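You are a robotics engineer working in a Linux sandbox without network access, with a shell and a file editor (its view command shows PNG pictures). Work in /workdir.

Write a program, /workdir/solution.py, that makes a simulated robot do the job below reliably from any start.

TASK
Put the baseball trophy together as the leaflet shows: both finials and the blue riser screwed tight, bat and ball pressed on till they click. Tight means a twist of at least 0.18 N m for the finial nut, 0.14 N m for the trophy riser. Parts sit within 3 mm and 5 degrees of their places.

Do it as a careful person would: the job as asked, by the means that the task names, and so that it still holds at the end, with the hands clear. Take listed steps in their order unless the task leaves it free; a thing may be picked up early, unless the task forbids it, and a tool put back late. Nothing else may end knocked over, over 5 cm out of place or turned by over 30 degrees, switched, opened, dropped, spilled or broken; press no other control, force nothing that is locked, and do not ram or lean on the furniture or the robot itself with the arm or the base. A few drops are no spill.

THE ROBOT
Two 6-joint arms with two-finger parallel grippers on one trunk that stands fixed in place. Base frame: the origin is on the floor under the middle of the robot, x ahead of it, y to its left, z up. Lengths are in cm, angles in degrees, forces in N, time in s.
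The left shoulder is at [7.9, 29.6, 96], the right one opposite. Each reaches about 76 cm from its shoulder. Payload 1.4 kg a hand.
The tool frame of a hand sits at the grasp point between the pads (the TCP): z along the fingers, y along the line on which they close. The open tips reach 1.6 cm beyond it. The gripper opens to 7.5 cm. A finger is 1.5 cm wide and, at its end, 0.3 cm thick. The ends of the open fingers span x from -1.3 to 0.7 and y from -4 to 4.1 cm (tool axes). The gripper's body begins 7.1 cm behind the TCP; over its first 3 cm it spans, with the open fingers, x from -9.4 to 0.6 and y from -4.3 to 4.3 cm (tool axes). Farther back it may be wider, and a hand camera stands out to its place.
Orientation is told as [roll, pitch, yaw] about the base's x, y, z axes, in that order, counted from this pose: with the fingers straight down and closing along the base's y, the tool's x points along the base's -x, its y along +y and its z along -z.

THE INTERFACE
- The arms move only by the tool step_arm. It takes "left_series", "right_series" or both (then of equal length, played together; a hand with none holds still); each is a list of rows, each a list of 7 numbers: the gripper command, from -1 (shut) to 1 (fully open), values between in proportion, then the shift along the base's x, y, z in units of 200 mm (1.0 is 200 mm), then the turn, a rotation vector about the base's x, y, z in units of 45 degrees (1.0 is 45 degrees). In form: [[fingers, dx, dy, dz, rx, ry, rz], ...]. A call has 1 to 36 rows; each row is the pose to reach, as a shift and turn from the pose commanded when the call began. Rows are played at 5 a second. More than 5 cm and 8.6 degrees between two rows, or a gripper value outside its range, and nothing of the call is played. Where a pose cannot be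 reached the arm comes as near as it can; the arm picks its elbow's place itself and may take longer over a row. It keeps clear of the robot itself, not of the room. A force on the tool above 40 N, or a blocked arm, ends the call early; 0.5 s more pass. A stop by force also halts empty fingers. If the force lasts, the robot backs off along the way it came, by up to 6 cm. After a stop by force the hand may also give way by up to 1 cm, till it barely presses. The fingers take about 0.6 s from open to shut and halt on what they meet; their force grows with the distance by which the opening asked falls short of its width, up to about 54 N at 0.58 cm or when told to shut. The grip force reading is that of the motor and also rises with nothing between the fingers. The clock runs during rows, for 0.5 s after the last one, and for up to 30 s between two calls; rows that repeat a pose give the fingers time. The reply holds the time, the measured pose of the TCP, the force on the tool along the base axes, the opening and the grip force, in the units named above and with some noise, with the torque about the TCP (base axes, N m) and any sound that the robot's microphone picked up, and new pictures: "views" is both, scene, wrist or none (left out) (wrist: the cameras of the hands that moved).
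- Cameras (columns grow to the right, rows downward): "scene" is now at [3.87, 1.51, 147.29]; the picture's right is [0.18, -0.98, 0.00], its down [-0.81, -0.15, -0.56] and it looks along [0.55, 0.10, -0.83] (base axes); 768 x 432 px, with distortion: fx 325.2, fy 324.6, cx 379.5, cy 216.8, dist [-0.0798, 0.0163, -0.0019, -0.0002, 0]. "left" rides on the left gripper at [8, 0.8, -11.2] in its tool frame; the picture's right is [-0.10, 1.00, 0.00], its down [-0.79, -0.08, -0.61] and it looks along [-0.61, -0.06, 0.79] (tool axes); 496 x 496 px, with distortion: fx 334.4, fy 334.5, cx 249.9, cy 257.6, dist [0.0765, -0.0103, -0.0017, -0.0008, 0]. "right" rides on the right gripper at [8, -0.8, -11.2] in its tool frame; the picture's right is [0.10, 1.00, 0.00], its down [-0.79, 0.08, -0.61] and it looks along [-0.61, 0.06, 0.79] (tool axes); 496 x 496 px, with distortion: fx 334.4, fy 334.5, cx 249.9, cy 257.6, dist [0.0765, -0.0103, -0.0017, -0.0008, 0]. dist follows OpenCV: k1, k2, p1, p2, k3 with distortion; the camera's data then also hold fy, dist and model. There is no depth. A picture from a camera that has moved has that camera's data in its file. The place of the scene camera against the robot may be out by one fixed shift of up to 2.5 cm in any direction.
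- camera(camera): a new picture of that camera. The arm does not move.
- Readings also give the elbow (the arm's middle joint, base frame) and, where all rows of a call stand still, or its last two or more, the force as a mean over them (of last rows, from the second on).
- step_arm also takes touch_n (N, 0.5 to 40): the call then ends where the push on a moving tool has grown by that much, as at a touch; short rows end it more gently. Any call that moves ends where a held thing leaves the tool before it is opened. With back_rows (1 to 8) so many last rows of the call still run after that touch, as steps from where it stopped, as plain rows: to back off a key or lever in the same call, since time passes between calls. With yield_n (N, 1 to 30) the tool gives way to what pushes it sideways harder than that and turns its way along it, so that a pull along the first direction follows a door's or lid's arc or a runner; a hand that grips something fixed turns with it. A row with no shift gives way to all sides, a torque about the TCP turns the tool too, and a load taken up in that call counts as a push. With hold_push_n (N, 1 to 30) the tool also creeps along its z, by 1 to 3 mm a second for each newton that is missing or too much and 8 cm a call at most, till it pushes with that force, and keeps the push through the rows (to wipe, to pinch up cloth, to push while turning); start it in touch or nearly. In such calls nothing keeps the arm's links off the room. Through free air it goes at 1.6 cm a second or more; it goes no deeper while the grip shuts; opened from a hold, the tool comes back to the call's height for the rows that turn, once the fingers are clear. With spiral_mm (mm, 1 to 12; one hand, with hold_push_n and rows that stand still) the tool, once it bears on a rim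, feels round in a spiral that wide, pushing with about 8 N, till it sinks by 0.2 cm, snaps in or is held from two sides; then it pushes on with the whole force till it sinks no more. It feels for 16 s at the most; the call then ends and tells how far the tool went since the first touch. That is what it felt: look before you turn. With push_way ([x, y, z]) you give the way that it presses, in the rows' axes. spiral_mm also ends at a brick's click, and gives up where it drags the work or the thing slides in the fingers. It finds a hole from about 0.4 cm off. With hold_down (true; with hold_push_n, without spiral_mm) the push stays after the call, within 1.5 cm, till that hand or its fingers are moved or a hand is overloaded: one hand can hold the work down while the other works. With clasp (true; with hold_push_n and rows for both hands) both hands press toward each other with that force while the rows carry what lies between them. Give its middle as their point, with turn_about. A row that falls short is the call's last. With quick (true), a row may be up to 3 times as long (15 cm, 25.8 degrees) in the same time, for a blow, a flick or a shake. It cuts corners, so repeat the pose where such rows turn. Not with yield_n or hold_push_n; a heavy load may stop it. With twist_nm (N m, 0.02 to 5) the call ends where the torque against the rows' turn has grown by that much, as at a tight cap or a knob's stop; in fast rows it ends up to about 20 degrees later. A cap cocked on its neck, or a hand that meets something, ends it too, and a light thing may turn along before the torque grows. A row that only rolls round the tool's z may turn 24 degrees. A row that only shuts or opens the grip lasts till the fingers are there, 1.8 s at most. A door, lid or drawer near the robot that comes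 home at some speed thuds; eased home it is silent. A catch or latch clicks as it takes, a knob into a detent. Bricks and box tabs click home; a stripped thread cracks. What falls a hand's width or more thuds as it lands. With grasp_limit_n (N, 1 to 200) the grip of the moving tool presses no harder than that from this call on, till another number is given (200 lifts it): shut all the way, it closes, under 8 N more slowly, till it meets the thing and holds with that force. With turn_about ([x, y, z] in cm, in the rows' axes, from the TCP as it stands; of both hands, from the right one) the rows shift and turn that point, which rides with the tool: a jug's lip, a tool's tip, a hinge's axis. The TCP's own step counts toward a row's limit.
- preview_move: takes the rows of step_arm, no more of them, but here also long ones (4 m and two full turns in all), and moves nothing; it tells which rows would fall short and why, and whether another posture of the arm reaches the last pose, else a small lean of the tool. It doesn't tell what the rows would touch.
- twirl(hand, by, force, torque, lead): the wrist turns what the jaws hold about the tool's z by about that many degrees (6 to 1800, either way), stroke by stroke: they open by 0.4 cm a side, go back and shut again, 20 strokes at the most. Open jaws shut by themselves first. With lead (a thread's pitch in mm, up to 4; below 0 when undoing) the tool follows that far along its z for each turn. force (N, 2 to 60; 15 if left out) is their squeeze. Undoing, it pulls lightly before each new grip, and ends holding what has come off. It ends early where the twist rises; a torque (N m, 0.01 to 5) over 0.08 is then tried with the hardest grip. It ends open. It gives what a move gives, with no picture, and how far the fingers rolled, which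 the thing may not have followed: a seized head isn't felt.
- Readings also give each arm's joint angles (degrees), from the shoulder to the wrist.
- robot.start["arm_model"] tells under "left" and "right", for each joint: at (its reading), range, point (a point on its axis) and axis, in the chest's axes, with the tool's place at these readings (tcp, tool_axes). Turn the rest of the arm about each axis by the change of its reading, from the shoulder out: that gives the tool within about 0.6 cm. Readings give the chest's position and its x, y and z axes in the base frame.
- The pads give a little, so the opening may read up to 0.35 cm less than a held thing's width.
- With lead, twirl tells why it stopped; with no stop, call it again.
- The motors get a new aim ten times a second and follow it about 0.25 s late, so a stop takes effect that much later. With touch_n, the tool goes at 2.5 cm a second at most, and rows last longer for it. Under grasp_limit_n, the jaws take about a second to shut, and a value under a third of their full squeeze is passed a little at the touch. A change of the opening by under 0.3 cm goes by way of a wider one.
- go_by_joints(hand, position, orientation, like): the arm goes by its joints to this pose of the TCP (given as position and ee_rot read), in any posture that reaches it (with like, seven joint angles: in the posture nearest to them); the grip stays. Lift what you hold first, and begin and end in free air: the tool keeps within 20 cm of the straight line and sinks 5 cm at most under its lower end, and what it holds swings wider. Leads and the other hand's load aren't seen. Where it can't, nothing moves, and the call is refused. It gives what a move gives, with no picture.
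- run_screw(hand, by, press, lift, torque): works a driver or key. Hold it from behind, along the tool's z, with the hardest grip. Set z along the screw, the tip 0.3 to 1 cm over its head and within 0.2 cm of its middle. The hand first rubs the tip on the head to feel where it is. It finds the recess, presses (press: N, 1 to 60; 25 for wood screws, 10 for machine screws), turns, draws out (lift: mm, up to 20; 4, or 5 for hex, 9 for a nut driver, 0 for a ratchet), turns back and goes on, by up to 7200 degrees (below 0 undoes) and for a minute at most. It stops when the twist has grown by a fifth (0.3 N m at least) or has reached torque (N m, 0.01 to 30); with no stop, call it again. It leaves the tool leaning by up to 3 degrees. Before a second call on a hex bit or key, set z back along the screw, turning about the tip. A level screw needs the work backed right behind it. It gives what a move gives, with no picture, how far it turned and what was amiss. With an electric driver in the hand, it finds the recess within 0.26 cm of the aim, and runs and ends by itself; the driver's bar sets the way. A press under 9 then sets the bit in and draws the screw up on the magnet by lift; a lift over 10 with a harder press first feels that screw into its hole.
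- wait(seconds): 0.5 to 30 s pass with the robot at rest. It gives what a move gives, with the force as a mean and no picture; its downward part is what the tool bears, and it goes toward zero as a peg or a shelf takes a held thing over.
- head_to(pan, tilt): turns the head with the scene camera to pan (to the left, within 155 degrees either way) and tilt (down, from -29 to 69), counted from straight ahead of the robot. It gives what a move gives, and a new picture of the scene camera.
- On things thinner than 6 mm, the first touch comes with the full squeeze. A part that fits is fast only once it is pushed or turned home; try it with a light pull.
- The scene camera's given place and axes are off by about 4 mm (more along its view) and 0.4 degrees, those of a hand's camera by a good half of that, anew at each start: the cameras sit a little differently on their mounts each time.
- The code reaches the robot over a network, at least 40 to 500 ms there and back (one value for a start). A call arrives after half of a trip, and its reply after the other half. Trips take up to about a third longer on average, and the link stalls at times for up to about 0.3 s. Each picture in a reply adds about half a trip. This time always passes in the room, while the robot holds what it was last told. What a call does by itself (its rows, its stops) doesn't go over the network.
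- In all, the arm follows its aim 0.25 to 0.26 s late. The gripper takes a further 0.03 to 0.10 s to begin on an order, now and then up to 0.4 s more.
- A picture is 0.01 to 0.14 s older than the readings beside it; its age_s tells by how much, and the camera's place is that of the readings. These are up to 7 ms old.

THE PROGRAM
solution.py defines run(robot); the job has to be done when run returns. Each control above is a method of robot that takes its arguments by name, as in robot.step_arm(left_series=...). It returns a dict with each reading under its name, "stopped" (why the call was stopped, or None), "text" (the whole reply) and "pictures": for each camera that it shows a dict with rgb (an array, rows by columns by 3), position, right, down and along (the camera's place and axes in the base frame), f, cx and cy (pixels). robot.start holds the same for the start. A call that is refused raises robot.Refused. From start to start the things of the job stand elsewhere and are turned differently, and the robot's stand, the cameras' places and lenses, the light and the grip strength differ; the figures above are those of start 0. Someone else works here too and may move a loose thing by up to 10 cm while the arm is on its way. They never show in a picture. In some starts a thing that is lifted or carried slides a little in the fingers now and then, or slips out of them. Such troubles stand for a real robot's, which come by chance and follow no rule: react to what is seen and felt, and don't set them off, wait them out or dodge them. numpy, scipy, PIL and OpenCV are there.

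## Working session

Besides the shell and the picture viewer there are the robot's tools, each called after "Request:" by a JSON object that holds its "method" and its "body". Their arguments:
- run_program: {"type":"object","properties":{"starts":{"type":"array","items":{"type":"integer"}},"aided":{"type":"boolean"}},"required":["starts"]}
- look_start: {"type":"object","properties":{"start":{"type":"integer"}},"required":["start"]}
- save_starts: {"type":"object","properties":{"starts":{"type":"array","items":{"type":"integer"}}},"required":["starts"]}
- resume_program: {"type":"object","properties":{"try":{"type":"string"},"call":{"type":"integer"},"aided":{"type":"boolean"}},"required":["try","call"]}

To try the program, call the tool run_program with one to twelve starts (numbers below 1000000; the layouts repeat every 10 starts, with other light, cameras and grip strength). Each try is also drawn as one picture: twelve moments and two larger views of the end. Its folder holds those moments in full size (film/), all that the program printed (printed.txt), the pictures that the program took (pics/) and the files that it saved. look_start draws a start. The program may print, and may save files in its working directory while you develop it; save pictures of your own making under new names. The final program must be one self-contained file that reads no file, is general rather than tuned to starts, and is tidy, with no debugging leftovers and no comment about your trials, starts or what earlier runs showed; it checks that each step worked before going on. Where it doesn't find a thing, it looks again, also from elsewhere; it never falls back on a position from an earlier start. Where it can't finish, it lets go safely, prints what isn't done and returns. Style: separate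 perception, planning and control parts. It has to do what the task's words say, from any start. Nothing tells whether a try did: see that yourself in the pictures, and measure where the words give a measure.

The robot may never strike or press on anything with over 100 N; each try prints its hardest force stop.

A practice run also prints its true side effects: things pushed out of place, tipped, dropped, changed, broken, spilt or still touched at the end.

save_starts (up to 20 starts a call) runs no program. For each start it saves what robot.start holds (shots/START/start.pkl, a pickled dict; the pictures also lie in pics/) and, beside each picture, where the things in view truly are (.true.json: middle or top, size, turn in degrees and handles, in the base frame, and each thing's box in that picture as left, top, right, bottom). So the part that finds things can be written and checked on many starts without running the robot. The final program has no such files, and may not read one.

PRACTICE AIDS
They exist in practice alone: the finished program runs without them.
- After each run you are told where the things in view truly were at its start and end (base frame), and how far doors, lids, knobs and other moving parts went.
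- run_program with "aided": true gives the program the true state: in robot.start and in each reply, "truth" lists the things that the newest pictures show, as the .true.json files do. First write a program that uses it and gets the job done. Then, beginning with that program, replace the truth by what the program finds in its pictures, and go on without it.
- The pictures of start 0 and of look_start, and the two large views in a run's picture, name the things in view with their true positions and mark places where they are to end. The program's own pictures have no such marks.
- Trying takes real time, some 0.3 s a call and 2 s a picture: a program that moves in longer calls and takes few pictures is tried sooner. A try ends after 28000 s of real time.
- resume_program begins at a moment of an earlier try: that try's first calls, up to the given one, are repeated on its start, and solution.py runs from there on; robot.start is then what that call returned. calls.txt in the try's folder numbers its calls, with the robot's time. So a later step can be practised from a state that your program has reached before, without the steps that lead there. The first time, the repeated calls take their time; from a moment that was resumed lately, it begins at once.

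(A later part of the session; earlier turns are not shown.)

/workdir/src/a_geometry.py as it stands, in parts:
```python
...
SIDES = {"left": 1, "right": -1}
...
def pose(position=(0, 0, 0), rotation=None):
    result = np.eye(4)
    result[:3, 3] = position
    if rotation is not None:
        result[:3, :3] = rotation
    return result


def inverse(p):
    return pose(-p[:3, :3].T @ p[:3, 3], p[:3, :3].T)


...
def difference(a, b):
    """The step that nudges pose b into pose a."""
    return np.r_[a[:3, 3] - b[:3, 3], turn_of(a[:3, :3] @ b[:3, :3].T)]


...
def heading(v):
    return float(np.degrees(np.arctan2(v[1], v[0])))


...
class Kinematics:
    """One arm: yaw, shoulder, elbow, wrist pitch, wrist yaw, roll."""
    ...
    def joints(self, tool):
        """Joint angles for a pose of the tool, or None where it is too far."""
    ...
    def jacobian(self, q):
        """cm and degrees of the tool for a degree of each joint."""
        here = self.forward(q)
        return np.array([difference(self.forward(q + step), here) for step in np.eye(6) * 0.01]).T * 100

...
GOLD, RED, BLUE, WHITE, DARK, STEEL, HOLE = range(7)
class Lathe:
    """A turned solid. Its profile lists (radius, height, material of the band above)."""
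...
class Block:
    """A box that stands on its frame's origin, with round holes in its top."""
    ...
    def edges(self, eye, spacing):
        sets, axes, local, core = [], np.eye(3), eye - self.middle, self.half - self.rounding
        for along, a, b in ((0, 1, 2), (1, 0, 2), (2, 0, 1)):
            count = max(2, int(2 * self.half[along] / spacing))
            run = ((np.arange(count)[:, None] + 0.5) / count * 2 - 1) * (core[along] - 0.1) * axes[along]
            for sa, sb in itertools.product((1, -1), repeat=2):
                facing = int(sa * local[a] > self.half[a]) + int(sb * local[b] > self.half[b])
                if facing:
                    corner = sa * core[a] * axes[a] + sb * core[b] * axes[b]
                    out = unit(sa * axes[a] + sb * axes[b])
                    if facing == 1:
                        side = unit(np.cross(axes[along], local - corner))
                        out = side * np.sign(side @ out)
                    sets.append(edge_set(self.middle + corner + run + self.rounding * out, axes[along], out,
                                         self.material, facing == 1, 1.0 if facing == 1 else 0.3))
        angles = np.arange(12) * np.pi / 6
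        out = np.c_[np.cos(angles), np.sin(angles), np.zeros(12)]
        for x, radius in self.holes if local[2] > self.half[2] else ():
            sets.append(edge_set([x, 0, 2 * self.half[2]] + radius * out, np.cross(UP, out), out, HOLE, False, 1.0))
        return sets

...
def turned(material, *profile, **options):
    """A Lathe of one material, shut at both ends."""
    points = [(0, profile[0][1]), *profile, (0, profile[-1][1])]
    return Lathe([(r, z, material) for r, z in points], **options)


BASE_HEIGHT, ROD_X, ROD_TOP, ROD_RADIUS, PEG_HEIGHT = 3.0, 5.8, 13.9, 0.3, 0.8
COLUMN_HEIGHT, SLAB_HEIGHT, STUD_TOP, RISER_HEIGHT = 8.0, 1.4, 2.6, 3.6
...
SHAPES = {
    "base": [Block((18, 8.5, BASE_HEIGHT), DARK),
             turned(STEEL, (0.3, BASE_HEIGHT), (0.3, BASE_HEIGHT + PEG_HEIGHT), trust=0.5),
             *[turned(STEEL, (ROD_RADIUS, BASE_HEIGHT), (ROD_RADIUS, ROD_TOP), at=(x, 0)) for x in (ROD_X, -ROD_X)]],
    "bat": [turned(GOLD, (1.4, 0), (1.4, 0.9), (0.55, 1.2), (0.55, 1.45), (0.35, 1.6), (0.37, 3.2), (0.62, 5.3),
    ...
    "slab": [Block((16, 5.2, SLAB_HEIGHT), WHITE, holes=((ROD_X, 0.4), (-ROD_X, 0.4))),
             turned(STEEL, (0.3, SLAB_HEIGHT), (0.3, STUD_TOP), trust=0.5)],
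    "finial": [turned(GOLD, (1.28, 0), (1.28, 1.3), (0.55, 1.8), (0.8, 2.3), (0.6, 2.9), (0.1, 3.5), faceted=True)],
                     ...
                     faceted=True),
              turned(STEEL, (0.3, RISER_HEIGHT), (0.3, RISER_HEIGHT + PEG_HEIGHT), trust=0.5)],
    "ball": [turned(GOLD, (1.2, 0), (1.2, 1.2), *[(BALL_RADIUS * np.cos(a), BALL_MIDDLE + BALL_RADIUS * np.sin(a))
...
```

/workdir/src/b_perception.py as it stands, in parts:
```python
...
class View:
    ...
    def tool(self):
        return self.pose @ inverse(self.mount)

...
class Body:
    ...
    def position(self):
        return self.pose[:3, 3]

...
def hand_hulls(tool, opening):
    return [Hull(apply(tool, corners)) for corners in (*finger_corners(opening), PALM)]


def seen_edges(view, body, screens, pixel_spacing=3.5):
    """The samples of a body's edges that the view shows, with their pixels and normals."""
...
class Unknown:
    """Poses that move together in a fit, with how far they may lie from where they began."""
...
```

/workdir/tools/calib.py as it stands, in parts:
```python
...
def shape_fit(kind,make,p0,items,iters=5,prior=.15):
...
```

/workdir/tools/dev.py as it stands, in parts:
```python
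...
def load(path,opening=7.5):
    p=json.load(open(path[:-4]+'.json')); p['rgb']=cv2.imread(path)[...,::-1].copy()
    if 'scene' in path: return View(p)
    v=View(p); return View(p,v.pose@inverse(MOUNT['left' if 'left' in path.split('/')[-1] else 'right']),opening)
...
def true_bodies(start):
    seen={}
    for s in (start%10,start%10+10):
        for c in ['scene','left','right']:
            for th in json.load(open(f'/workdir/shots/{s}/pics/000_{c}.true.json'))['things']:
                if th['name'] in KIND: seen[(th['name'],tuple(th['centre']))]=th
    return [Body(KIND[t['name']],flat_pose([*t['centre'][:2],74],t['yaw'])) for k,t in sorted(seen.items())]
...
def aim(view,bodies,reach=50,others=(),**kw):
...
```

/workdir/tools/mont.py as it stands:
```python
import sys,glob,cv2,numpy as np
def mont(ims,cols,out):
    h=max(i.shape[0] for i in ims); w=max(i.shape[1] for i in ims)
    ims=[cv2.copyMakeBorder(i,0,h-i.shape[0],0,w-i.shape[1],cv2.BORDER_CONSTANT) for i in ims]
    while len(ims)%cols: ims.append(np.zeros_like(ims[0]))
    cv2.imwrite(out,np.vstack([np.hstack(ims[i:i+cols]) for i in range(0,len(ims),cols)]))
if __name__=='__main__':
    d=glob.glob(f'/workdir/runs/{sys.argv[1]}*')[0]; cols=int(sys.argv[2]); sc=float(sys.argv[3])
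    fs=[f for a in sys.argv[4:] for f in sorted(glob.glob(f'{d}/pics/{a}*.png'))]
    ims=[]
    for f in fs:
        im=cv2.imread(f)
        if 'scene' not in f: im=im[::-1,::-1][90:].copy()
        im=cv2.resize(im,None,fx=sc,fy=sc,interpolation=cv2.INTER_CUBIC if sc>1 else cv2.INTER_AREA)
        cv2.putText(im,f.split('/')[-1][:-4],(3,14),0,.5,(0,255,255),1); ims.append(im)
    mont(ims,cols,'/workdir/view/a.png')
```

View /workdir/view/a.png

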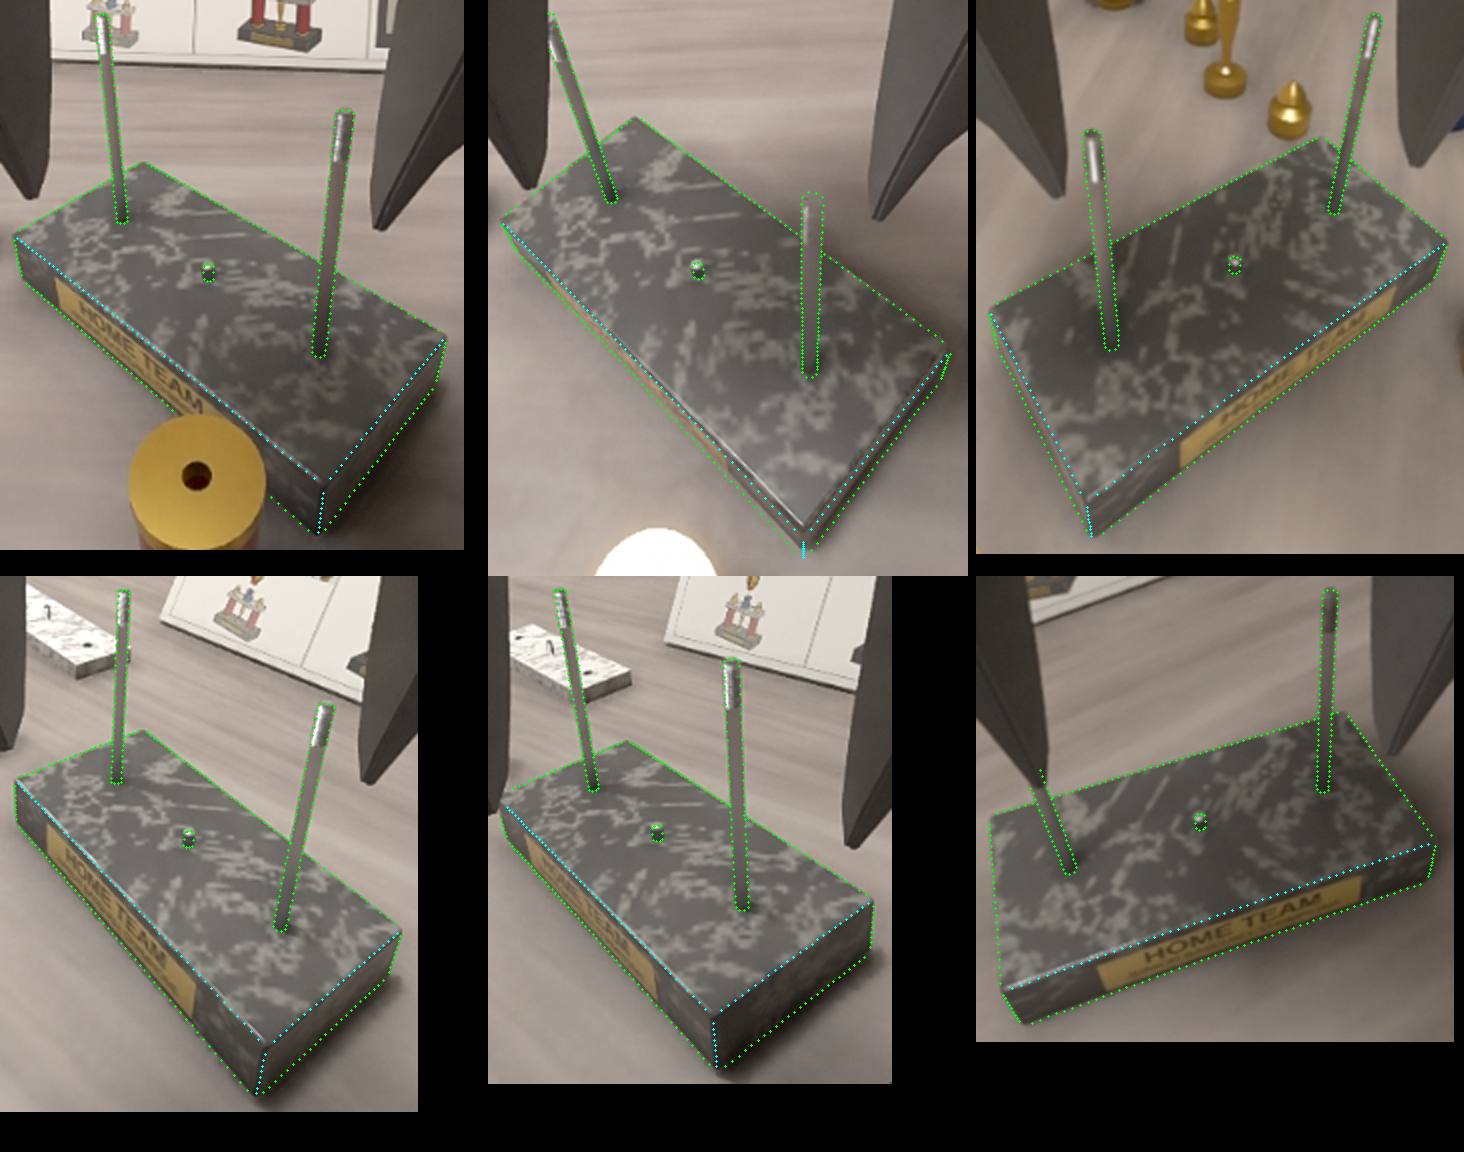

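```bash
cd /workdir; python3 - <<'EOF'
s=open('src/a_geometry.py').read()
s=s.replace("""self.material, facing == 1, 1.0 if facing == 1 else 0.3))""","""self.material, facing == 1, 0.35 if facing == 2 or (b, sb) == (2, -1) else 1))""")
s=s.replace('''    "base": [Block((18, 8.5, BASE_HEIGHT), DARK),
             turned(STEEL, (0.3, BASE_HEIGHT), (0.3, BASE_HEIGHT + PEG_HEIGHT), trust=0.5),
             *[turned(STEEL, (ROD_RADIUS, BASE_HEIGHT), (ROD_RADIUS, ROD_TOP), at=(x, 0)) for x in (ROD_X, -ROD_X)]],''','''    "base": [Block((18, 8.5, BASE_HEIGHT), DARK, rounding=0.15), peg(BASE_HEIGHT, PEG_HEIGHT),
             *[turned(STEEL, (0.26, BASE_HEIGHT), (0.26, ROD_TOP - 1.5), (0.29, ROD_TOP - 1.45), (0.29, ROD_TOP - 0.15),
                      (0.17, ROD_TOP), at=(x, 0)) for x in (ROD_X, -ROD_X)]],''')
s=s.replace('''BASE_HEIGHT, ROD_X, ROD_TOP, ROD_RADIUS, PEG_HEIGHT = 3.0, 5.8, 13.9, 0.3, 0.8''','''def peg(foot, height):
    return turned(STEEL, (0.28, foot), (0.28, foot + height - 0.1), (0.18, foot + height), trust=0.5)


BASE_HEIGHT, ROD_X, ROD_TOP, PEG_HEIGHT = 3.0, 5.8, 13.9, 0.8''')
s=s.replace("turned(STEEL, (0.3, SLAB_HEIGHT), (0.3, STUD_TOP), trust=0.5)","peg(SLAB_HEIGHT, STUD_TOP - SLAB_HEIGHT)").replace("turned(STEEL, (0.3, RISER_HEIGHT), (0.3, RISER_HEIGHT + PEG_HEIGHT), trust=0.5)","peg(RISER_HEIGHT, PEG_HEIGHT)")
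open('src/a_geometry.py','w').write(s)
EOF
cat > /tmp/t3.py <<'EOF'
exec(open('/workdir/tools/calib.py').read())
P=pickle.load(open('/tmp/poses.pkl','rb')); out={}
for run,st in (('009_start3',3),('009_start18',18)):
    B=true_bodies(st); V=[]
    for f in sorted(glob.glob(f'/workdir/runs/{run}/pics/*.png'))[3:]:
        v=load(f); v.pose=P[f][1]; v.f=f; V.append(v)
    for it in range(3):
        for v in V: fit([v],B,[Unknown([v],[1,1,1,3,3,3])],reaches=(8,4,2.5,2) if it==0 else (3,2))
        if it<2:
            for b in B:
                s=fit(V[::2],[b],[Unknown([b],[.1,.1,.001,.001,.001,.5])],reaches=(3,2),screens=[o for o in B if o is not b])
    print([(b.kind,b.position[:2].round(2).tolist(),round(heading(b.pose[:3,0]),1)) for b in B])
    for side in SIDES:
        K=Kinematics(side); E=[];Q=[];J=[]
        for v in V:
            if side not in v.f.split('/')[-1]: continue
            rd=P[v.f][0]@inverse(v.mount); e=difference(v.tool(),rd); q=K.joints(rd); E.append(e);Q.append(q);J.append(K.jacobian(q))
            out[v.f]=(side,rd,v.tool(),v.pose)
        E=np.array(E);J=np.array(J)
        print(run,side,'mean',E.mean(0),'sd',E.std(0))
        dq=np.array([np.linalg.solve(j,e) for j,e in zip(J,E)]); print('   dq mean',dq.mean(0),'sd',dq.std(0))
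        if run=='009_start3' and side=='right':
            for q,e,d in zip(Q,E,dq): print('      ',q.round(0),e,d)
pickle.dump(out,open('/tmp/err.pkl','wb'))
EOF
time python3 /tmp/t3.py
```

```text
[('finial', [43.77, -11.49], -23.0), ('finial', [50.83, -19.6], -153.0), ('bat', [48.25, -14.46], -71.0), ('slab', [65.41, 25.89], -132.7), ('ball', [57.91, -22.43], -81.0), ('base', [44.94, 1.68], -133.1), ('column', [33.17, 1.9], 74.0), ('column', [49.96, 15.54], 94.0), ('riser', [34.35, -14.98], -138.0)]
009_start3 left mean [-0.04 -0.48  0.31 -0.83 -1.42 -0.97] sd [0.08 0.1  0.13 0.18 0.39 0.12]
   dq mean [ 0.65 -1.16  1.1  -1.59  0.05 -0.35] sd [0.18 0.32 0.56 0.51 0.15 0.12]
009_start3 right mean [-0.26 -0.36 -0.24 -2.51 -0.53  2.98] sd [0.21 0.18 0.15 0.34 0.33 0.17]
   dq mean [ 0.76  0.27  0.11  0.78  1.75 -2.59] sd [0.33 0.54 0.69 0.41 0.13 0.35]
       [ 35.  28.  77.  63.  85. -38.] [ 0.03 -0.57 -0.06 -2.26 -0.86  2.83] [ 0.28 -0.22  0.52  0.52  1.73 -3.01]
       [ 31.  28.  79.  61.  79. -26.] [-0.17 -0.47 -0.24 -2.17 -1.    3.08] [ 0.56 -0.29  0.78  0.36  1.77 -3.03]
       [ 31.  39.  63.  70.  79. -54.] [ 0.21 -0.62 -0.09 -1.96 -0.95  2.8 ] [ 0.02  0.02  0.16  0.65  1.74 -3.13]
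       [ 47.  28.  85.  51. 102.  54.] [-0.44 -0.26 -0.51 -2.94 -0.37  2.77] [ 1.01  0.75 -0.23  0.92  1.72 -2.35]
       [ 51.  40.  64.  69. 108.  45.] [-0.33 -0.29 -0.23 -2.86 -0.11  2.69] [ 0.86  0.82 -0.63  1.29  1.65 -2.15]
       [ 51.  41.  62.  70. 108.  44.] [-0.44 -0.22 -0.27 -2.86 -0.09  2.88] [ 1.03  0.76 -0.45  1.16  1.63 -2.18]
       [ 52.  41.  64.  70. 109.  45.] [-0.33 -0.34 -0.29 -3.01 -0.    2.89] [ 0.86  0.94 -0.64  1.34  1.66 -2.31]
       [ 53.  42.  60.  71. 109.  46.] [-0.29 -0.31 -0.29 -2.95 -0.17  2.82] [ 0.84  0.99 -0.79  1.34  1.67 -2.29]
       [ 53.  42.  64.  70. 109.  46.] [-0.53 -0.16 -0.37 -3.    0.08  3.18] [ 1.21  1.09 -0.69  1.33  1.64 -2.18]
       [ 40.  47.  50.  77.  92. -46.] [ 0.09 -0.29  0.08 -2.42 -0.83  3.2 ] [ 0.6   0.15 -0.07  0.75  2.1  -2.84]
       [ 24.  28.  87.  53.  69. -39.] [-0.12 -0.53 -0.43 -1.96 -1.12  2.86] [ 0.32 -0.14  0.85  0.18  1.66 -3.16]
       [43. 42. 57. 74. 95. 58.] [-0.46 -0.13 -0.28 -2.37 -0.37  2.94] [ 1.03  0.7  -0.77  1.22  1.72 -2.17]
       [35. 45. 51. 78. 84. -4.] [-0.31 -0.34 -0.12 -2.14 -0.79  3.19] [ 0.86 -0.35  0.81  0.39  1.95 -2.55]
       [35. 26. 90. 47. 84. 11.] [-0.43 -0.47 -0.34 -2.65 -0.85  2.92] [ 0.88 -0.15  0.64  0.63  1.96 -2.72]
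       [41. 33. 68. 69. 93. -0.] [-0.19 -0.55 -0.14 -2.32 -0.54  2.8 ] [ 0.55 -0.25  0.81  0.43  1.68 -2.58]
       [41. 34. 66. 70. 93. -1.] [-0.28 -0.44 -0.15 -2.29 -0.56  2.97] [ 0.74 -0.32  0.95  0.32  1.68 -2.56]
       [42. 34. 69. 70. 93. -0.] [-0.18 -0.6  -0.2  -2.36 -0.41  3.05] [ 0.53 -0.16  0.85  0.45  1.68 -2.76]
       [44. 34. 67. 70. 93.  1.] [-0.16 -0.57 -0.12 -2.38 -0.66  2.96] [ 0.57 -0.23  0.75  0.5   1.74 -2.72]
       [43. 34. 69. 70. 93.  1.] [-0.35 -0.39 -0.17 -2.38 -0.47  3.28] [ 0.93 -0.15  0.76  0.51  1.75 -2.61]
       [35. 45. 57. 72. 85. 43.] [-0.56 -0.08 -0.17 -2.22 -0.53  3.35] [ 1.16  0.5  -0.87  1.46  1.85 -2.43]
       [ 54.  34.  76.  61. 110.  77.] [-0.54 -0.04 -0.54 -2.99 -0.18  3.02] [ 1.17  1.24 -0.86  1.17  1.57 -2.26]
       [ 50.  27.  83.  56. 104.  69.] [-0.56 -0.06 -0.49 -3.   -0.48  2.85] [ 1.34  0.94 -0.56  1.1   1.89 -2.06]
       [ 40.  34.  74.  58.  90. -46.] [ 0.05 -0.43 -0.02 -2.55 -0.98  3.08] [ 0.46 -0.08  0.43  0.51  1.92 -3.13]
       [ 40.  34.  71.  67.  92. -16.] [-0.06 -0.6  -0.23 -2.28 -0.47  3.02] [ 0.38 -0.12  0.89  0.26  1.67 -2.9 ]
[('finial', [58.2, -22.6], 144.0), ('finial', [59.66, -7.98], 1.0), ('bat', [42.66, 16.88], 98.0), ('slab', [71.82, 38.5], -102.2), ('ball', [48.27, -20.61], 30.0), ('base', [55.82, 13.11], -104.4), ('column', [52.75, 35.79], 6.0), ('column', [57.62, 30.56], 20.0), ('riser', [49.61, -1.5], 28.0)]
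009_start18 left mean [ 0.03  0.48 -0.01  1.14  2.2  -1.91] sd [0.13 0.15 0.1  0.53 0.21 0.13]
   dq mean [-0.45  2.58 -4.41  4.39 -0.13 -2.43] sd [0.16 0.5  1.12 0.59 0.2  0.13]
009_start18 right mean [ 0.39 -0.55 -0.73 -1.73  1.06  0.33] sd [0.09 0.09 0.06 0.16 0.09 0.1 ]
   dq mean [-0.57  2.81 -3.95  3.07  0.19 -1.07] sd [0.14 0.46 0.97 0.51 0.13 0.08]
real	1m12.029s
user	1m10.080s
sys	0m1.379s
```

```bash
cd /workdir; cat > /tmp/t4.py <<'EOF'
exec(open('/workdir/tools/dev.py').read())
out=pickle.load(open('/tmp/err.pkl','rb'))
for run in ('009_start3','009_start18'):
  for side in SIDES:
    K=Kinematics(side); A=[];E=[]
    for f,(sd,rd,tr,cam) in out.items():
        if sd!=side or run+'/' not in f: continue
        q=K.joints(rd); J=K.jacobian(q); R=rd[:3,:3]
        M=np.kron(np.eye(2),R)
        A.append(np.c_[J,M]);E.append(difference(tr,rd))
    A=np.array(A);E=np.array(E); W=1/np.array([.05,.05,.05,.2,.2,.2])
    for name,pr in (('joints',[3]*6+[1e-3]*6),('joints+mount',[3]*6+[.2]*3+[.25]*3),('mount',[1e-3]*6+[1]*3+[4]*3),('all',[3]*6+[1]*3+[4]*3)):
        X=(A*W[None,:,None]).reshape(-1,12); y=(E*W).ravel()
        p=np.linalg.solve(X.T@X+np.diag(1/np.array(pr)**2),X.T@y); r=E-A@p
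        print(run,side,f'{name:13}',p,'res',r.std(0))
EOF
python3 /tmp/t4.py
cat > /tmp/t5.py <<'EOF'
exec(open('/workdir/tools/calib.py').read())
out=pickle.load(open('/tmp/err.pkl','rb'))
def items(kind,maxd=30):
    res=[]
    for run,st in (('005_start3',3),('009_start3',3),('009_start18',18)):
        B=true_bodies(st)
        for f in sorted(glob.glob(f'/workdir/runs/{run}/pics/*.png'))[3::(1 if run[2]=='5' else 2)]:
            v=None
            for b in B:
                if b.kind!=kind: continue
                pj=json.load(open(f[:-4]+'.json'))
                if np.linalg.norm(b.position-pj['position'])>maxd: continue
                v=load(f); o=[x for x in B if x is not b]
                if len(seen_edges(v,b,[*B,*hand_hulls(v.tool(),7.5)])['pixel'])<45: continue
                if f in out: v.pose=out[f][3]
                elif aim(v,[b],40,o)[0]<.65: continue
                res.append((v,b,o))
    return res
print(shape_fit('column',lambda p:[Lathe([(0,0,GOLD),(1.7,0,GOLD),(1.7,p[0],GOLD),(p[1],p[0],RED),(p[1],p[3]-p[0],GOLD),(1.7,p[3]-p[0],GOLD),(1.7,p[3],GOLD),(p[2],p[3],HOLE),(0,p[3],HOLE)])],[.5,1.6,.38,8],items('column'),3,[.1,.1,.1,.02]))
print(shape_fit('slab',lambda p:[Block((16,p[4],p[0]),WHITE,holes=((p[1],p[2]),(-p[1],p[2])),rounding=p[3]),peg(p[0],p[5]-p[0])],[1.4,5.8,.4,.05,5.2,2.6],items('slab',36),3))
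print(shape_fit('finial',lambda p:[turned(GOLD,(1.28,0),(1.28,p[0]),(p[1],p[2]),(p[3],p[4]),(p[5],p[6]),(.1,p[7]),faceted=True)],[1.3,.5,1.8,.8,2.3,.6,2.9,3.45],items('finial',24),4,[.15]*7+[.03]))
print(shape_fit('riser',lambda p:[turned(BLUE,(1.77,0),(1.77,p[0]),(p[1],p[2]),(p[1],p[3]),(p[4],p[5]),(p[4],p[6]),faceted=True),peg(p[6],4.4-p[6])],[1.4,1.05,2.1,2.9,1.5,3.4,3.6],items('riser'),4))
print(shape_fit('bat',lambda p:[turned(GOLD,(1.4,0),(1.4,p[0]),(p[1],p[2]),(p[1],p[3]),(p[4],p[3]+.15),(p[5],p[6]),(p[7],p[8]),(p[9],p[10]),(.4,7.2))],[.9,.55,1.2,1.45,.35,.37,3.2,.62,5.3,.65,6.8],items('bat'),4))
print(shape_fit('ball',lambda p:[turned(GOLD,(p[0],0),(p[0],1.2),*[(p[1]*np.cos(a),5.8-p[1]+p[1]*np.sin(a)) for a in np.radians(np.arange(-54,90,9))])],[1.2,2.4],items('ball',36),4,[.15,.03]))
EOF
time python3 /tmp/t5.py | grep -v '^\['
```

```text
009_start3 left joints        [ 0.64 -1.04  0.93 -1.5   0.05 -0.38 -0.   -0.   -0.   -0.    0.    0.  ] res [0.07 0.1  0.12 0.12 0.26 0.12]
009_start3 left joints+mount  [ 0.58 -1.03  1.28 -1.86 -0.12 -0.44 -0.05  0.   -0.15 -0.22  0.07  0.  ] res [0.07 0.09 0.12 0.12 0.15 0.12]
009_start3 left mount         [ 0.   -0.   -0.   -0.   -0.   -0.   -0.29 -0.29 -0.24 -0.08 -1.14  1.05] res [0.27 0.09 0.12 0.66 0.68 0.14]
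009_start3 left all           [ 0.58 -1.03  1.29 -1.88 -0.13 -0.17 -0.06  0.02 -0.16 -0.23  0.08  0.28] res [0.07 0.09 0.12 0.13 0.15 0.12]
009_start3 right joints        [ 0.75  0.19  0.25  0.64  1.73 -2.62  0.    0.   -0.    0.    0.   -0.  ] res [0.15 0.25 0.14 0.13 0.26 0.15]
009_start3 right joints+mount  [ 0.52  0.77 -0.43  0.51  1.47 -2.86  0.39  0.06 -0.2   0.34  0.18 -0.03] res [0.08 0.08 0.12 0.13 0.11 0.14]
009_start3 right mount         [-0.    0.    0.    0.    0.   -0.    0.52 -0.2   0.13  1.48  0.59 -3.45] res [0.08 0.09 0.11 0.29 0.88 0.18]
009_start3 right all           [ 0.51  0.77 -0.41  0.49  1.45 -1.08  0.4  -0.08 -0.21  0.36  0.18 -1.82] res [0.08 0.08 0.12 0.13 0.11 0.14]
009_start18 left joints        [-0.44  1.94 -3.25  3.55 -0.12 -2.47 -0.    0.   -0.    0.    0.   -0.  ] res [0.17 0.12 0.15 0.19 0.19 0.12]
009_start18 left joints+mount  [-0.29  1.72 -1.92  2.35 -0.01 -2.26 -0.18  0.17 -0.4   0.16  0.19 -0.  ] res [0.1  0.11 0.14 0.32 0.14 0.13]
009_start18 left mount         [-0.    0.    0.    0.    0.   -0.    0.19  0.43 -0.03  0.63  1.86  1.89] res [0.12 0.15 0.09 1.35 0.34 0.22]
009_start18 left all           [-0.29  1.73 -1.87  2.3  -0.01 -0.93 -0.19  0.27 -0.42  0.17  0.2   1.32] res [0.1  0.11 0.14 0.32 0.14 0.13]
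009_start18 right joints        [-0.57  2.36 -3.04  2.47  0.19 -1.07 -0.    0.    0.    0.    0.   -0.  ] res [0.11 0.09 0.09 0.12 0.07 0.1 ]
009_start18 right joints+mount  [-0.6   1.24 -0.8   1.03  0.06 -1.09 -0.18  0.01  0.01  0.16  0.42 -0.01] res [0.09 0.08 0.07 0.16 0.11 0.11]
009_start18 right mount         [-0.    0.    0.    0.    0.   -0.    0.28 -0.68  0.63  0.61  1.8  -0.54] res [0.17 0.11 0.09 0.39 0.39 0.18]
009_start18 right all           [-0.61  1.13 -0.66  0.93  0.02 -0.42 -0.16 -0.05  0.04  0.21  0.49 -0.69] res [0.09 0.08 0.07 0.16 0.13 0.11]
column [0.54, 1.589, 0.364, 8.025] sup 0.739 13
column [0.55, 1.583, 0.365, 8.024] sup 0.753 13
column [0.55, 1.581, 0.365, 8.024] sup 0.763 13
  sd [0.017, 0.005, 0.006, 0.019]
slab [1.317, 5.8, 0.398, 0.021, 5.232, 2.538] sup 0.901 3
slab [1.312, 5.8, 0.398, 0.021, 5.239, 2.536] sup 0.902 3
slab [1.311, 5.8, 0.398, 0.021, 5.239, 2.536] sup 0.906 3
  sd [0.028, 0.012, 0.008, 0.035, 0.035, 0.039]
finial [1.434, 0.501, 1.787, 0.845, 2.365, 0.62, 2.901, 3.467] sup 0.749 6
finial [1.474, 0.515, 1.791, 0.858, 2.365, 0.617, 2.903, 3.464] sup 0.785 6
finial [1.492, 0.524, 1.785, 0.863, 2.364, 0.617, 2.901, 3.462] sup 0.783 6
finial [1.505, 0.533, 1.781, 0.865, 2.365, 0.62, 2.9, 3.46] sup 0.805 6
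  sd [0.045, 0.081, 0.131, 0.01, 0.033, 0.037, 0.063, 0.026]
riser [1.483, 1.044, 2.067, 2.865, 1.503, 3.453, 3.569] sup 0.896 10
riser [1.494, 1.041, 2.058, 2.853, 1.502, 3.474, 3.563] sup 0.899 10
riser [1.49, 1.04, 2.074, 2.842, 1.5, 3.479, 3.562] sup 0.9 10
riser [1.489, 1.041, 2.061, 2.838, 1.499, 3.48, 3.561] sup 0.902 10
  sd [0.037, 0.015, 0.085, 0.031, 0.008, 0.021, 0.019]
bat [0.984, 0.583, 1.2, 1.476, 0.327, 0.341, 3.188, 0.657, 5.254, 0.699, 6.811] sup 0.823 12
bat [1.018, 0.596, 1.2, 1.476, 0.319, 0.34, 3.198, 0.658, 5.239, 0.708, 6.839] sup 0.833 12
bat [1.029, 0.595, 1.2, 1.501, 0.319, 0.34, 3.201, 0.66, 5.247, 0.71, 6.847] sup 0.825 12
bat [1.036, 0.598, 1.2, 1.492, 0.319, 0.34, 3.202, 0.661, 5.246, 0.71, 6.846] sup 0.827 12
  sd [0.036, 0.018, 0.15, 0.062, 0.018, 0.014, 0.098, 0.012, 0.092, 0.009, 0.043]
ball [1.276, 2.404] sup 0.832 1
ball [1.331, 2.404] sup 0.828 1
ball [1.371, 2.403] sup 0.86 1
ball [1.387, 2.398] sup 0.867 1
  sd [0.031, 0.027]
real	0m13.448s
user	0m12.897s
sys	0m0.695s
```

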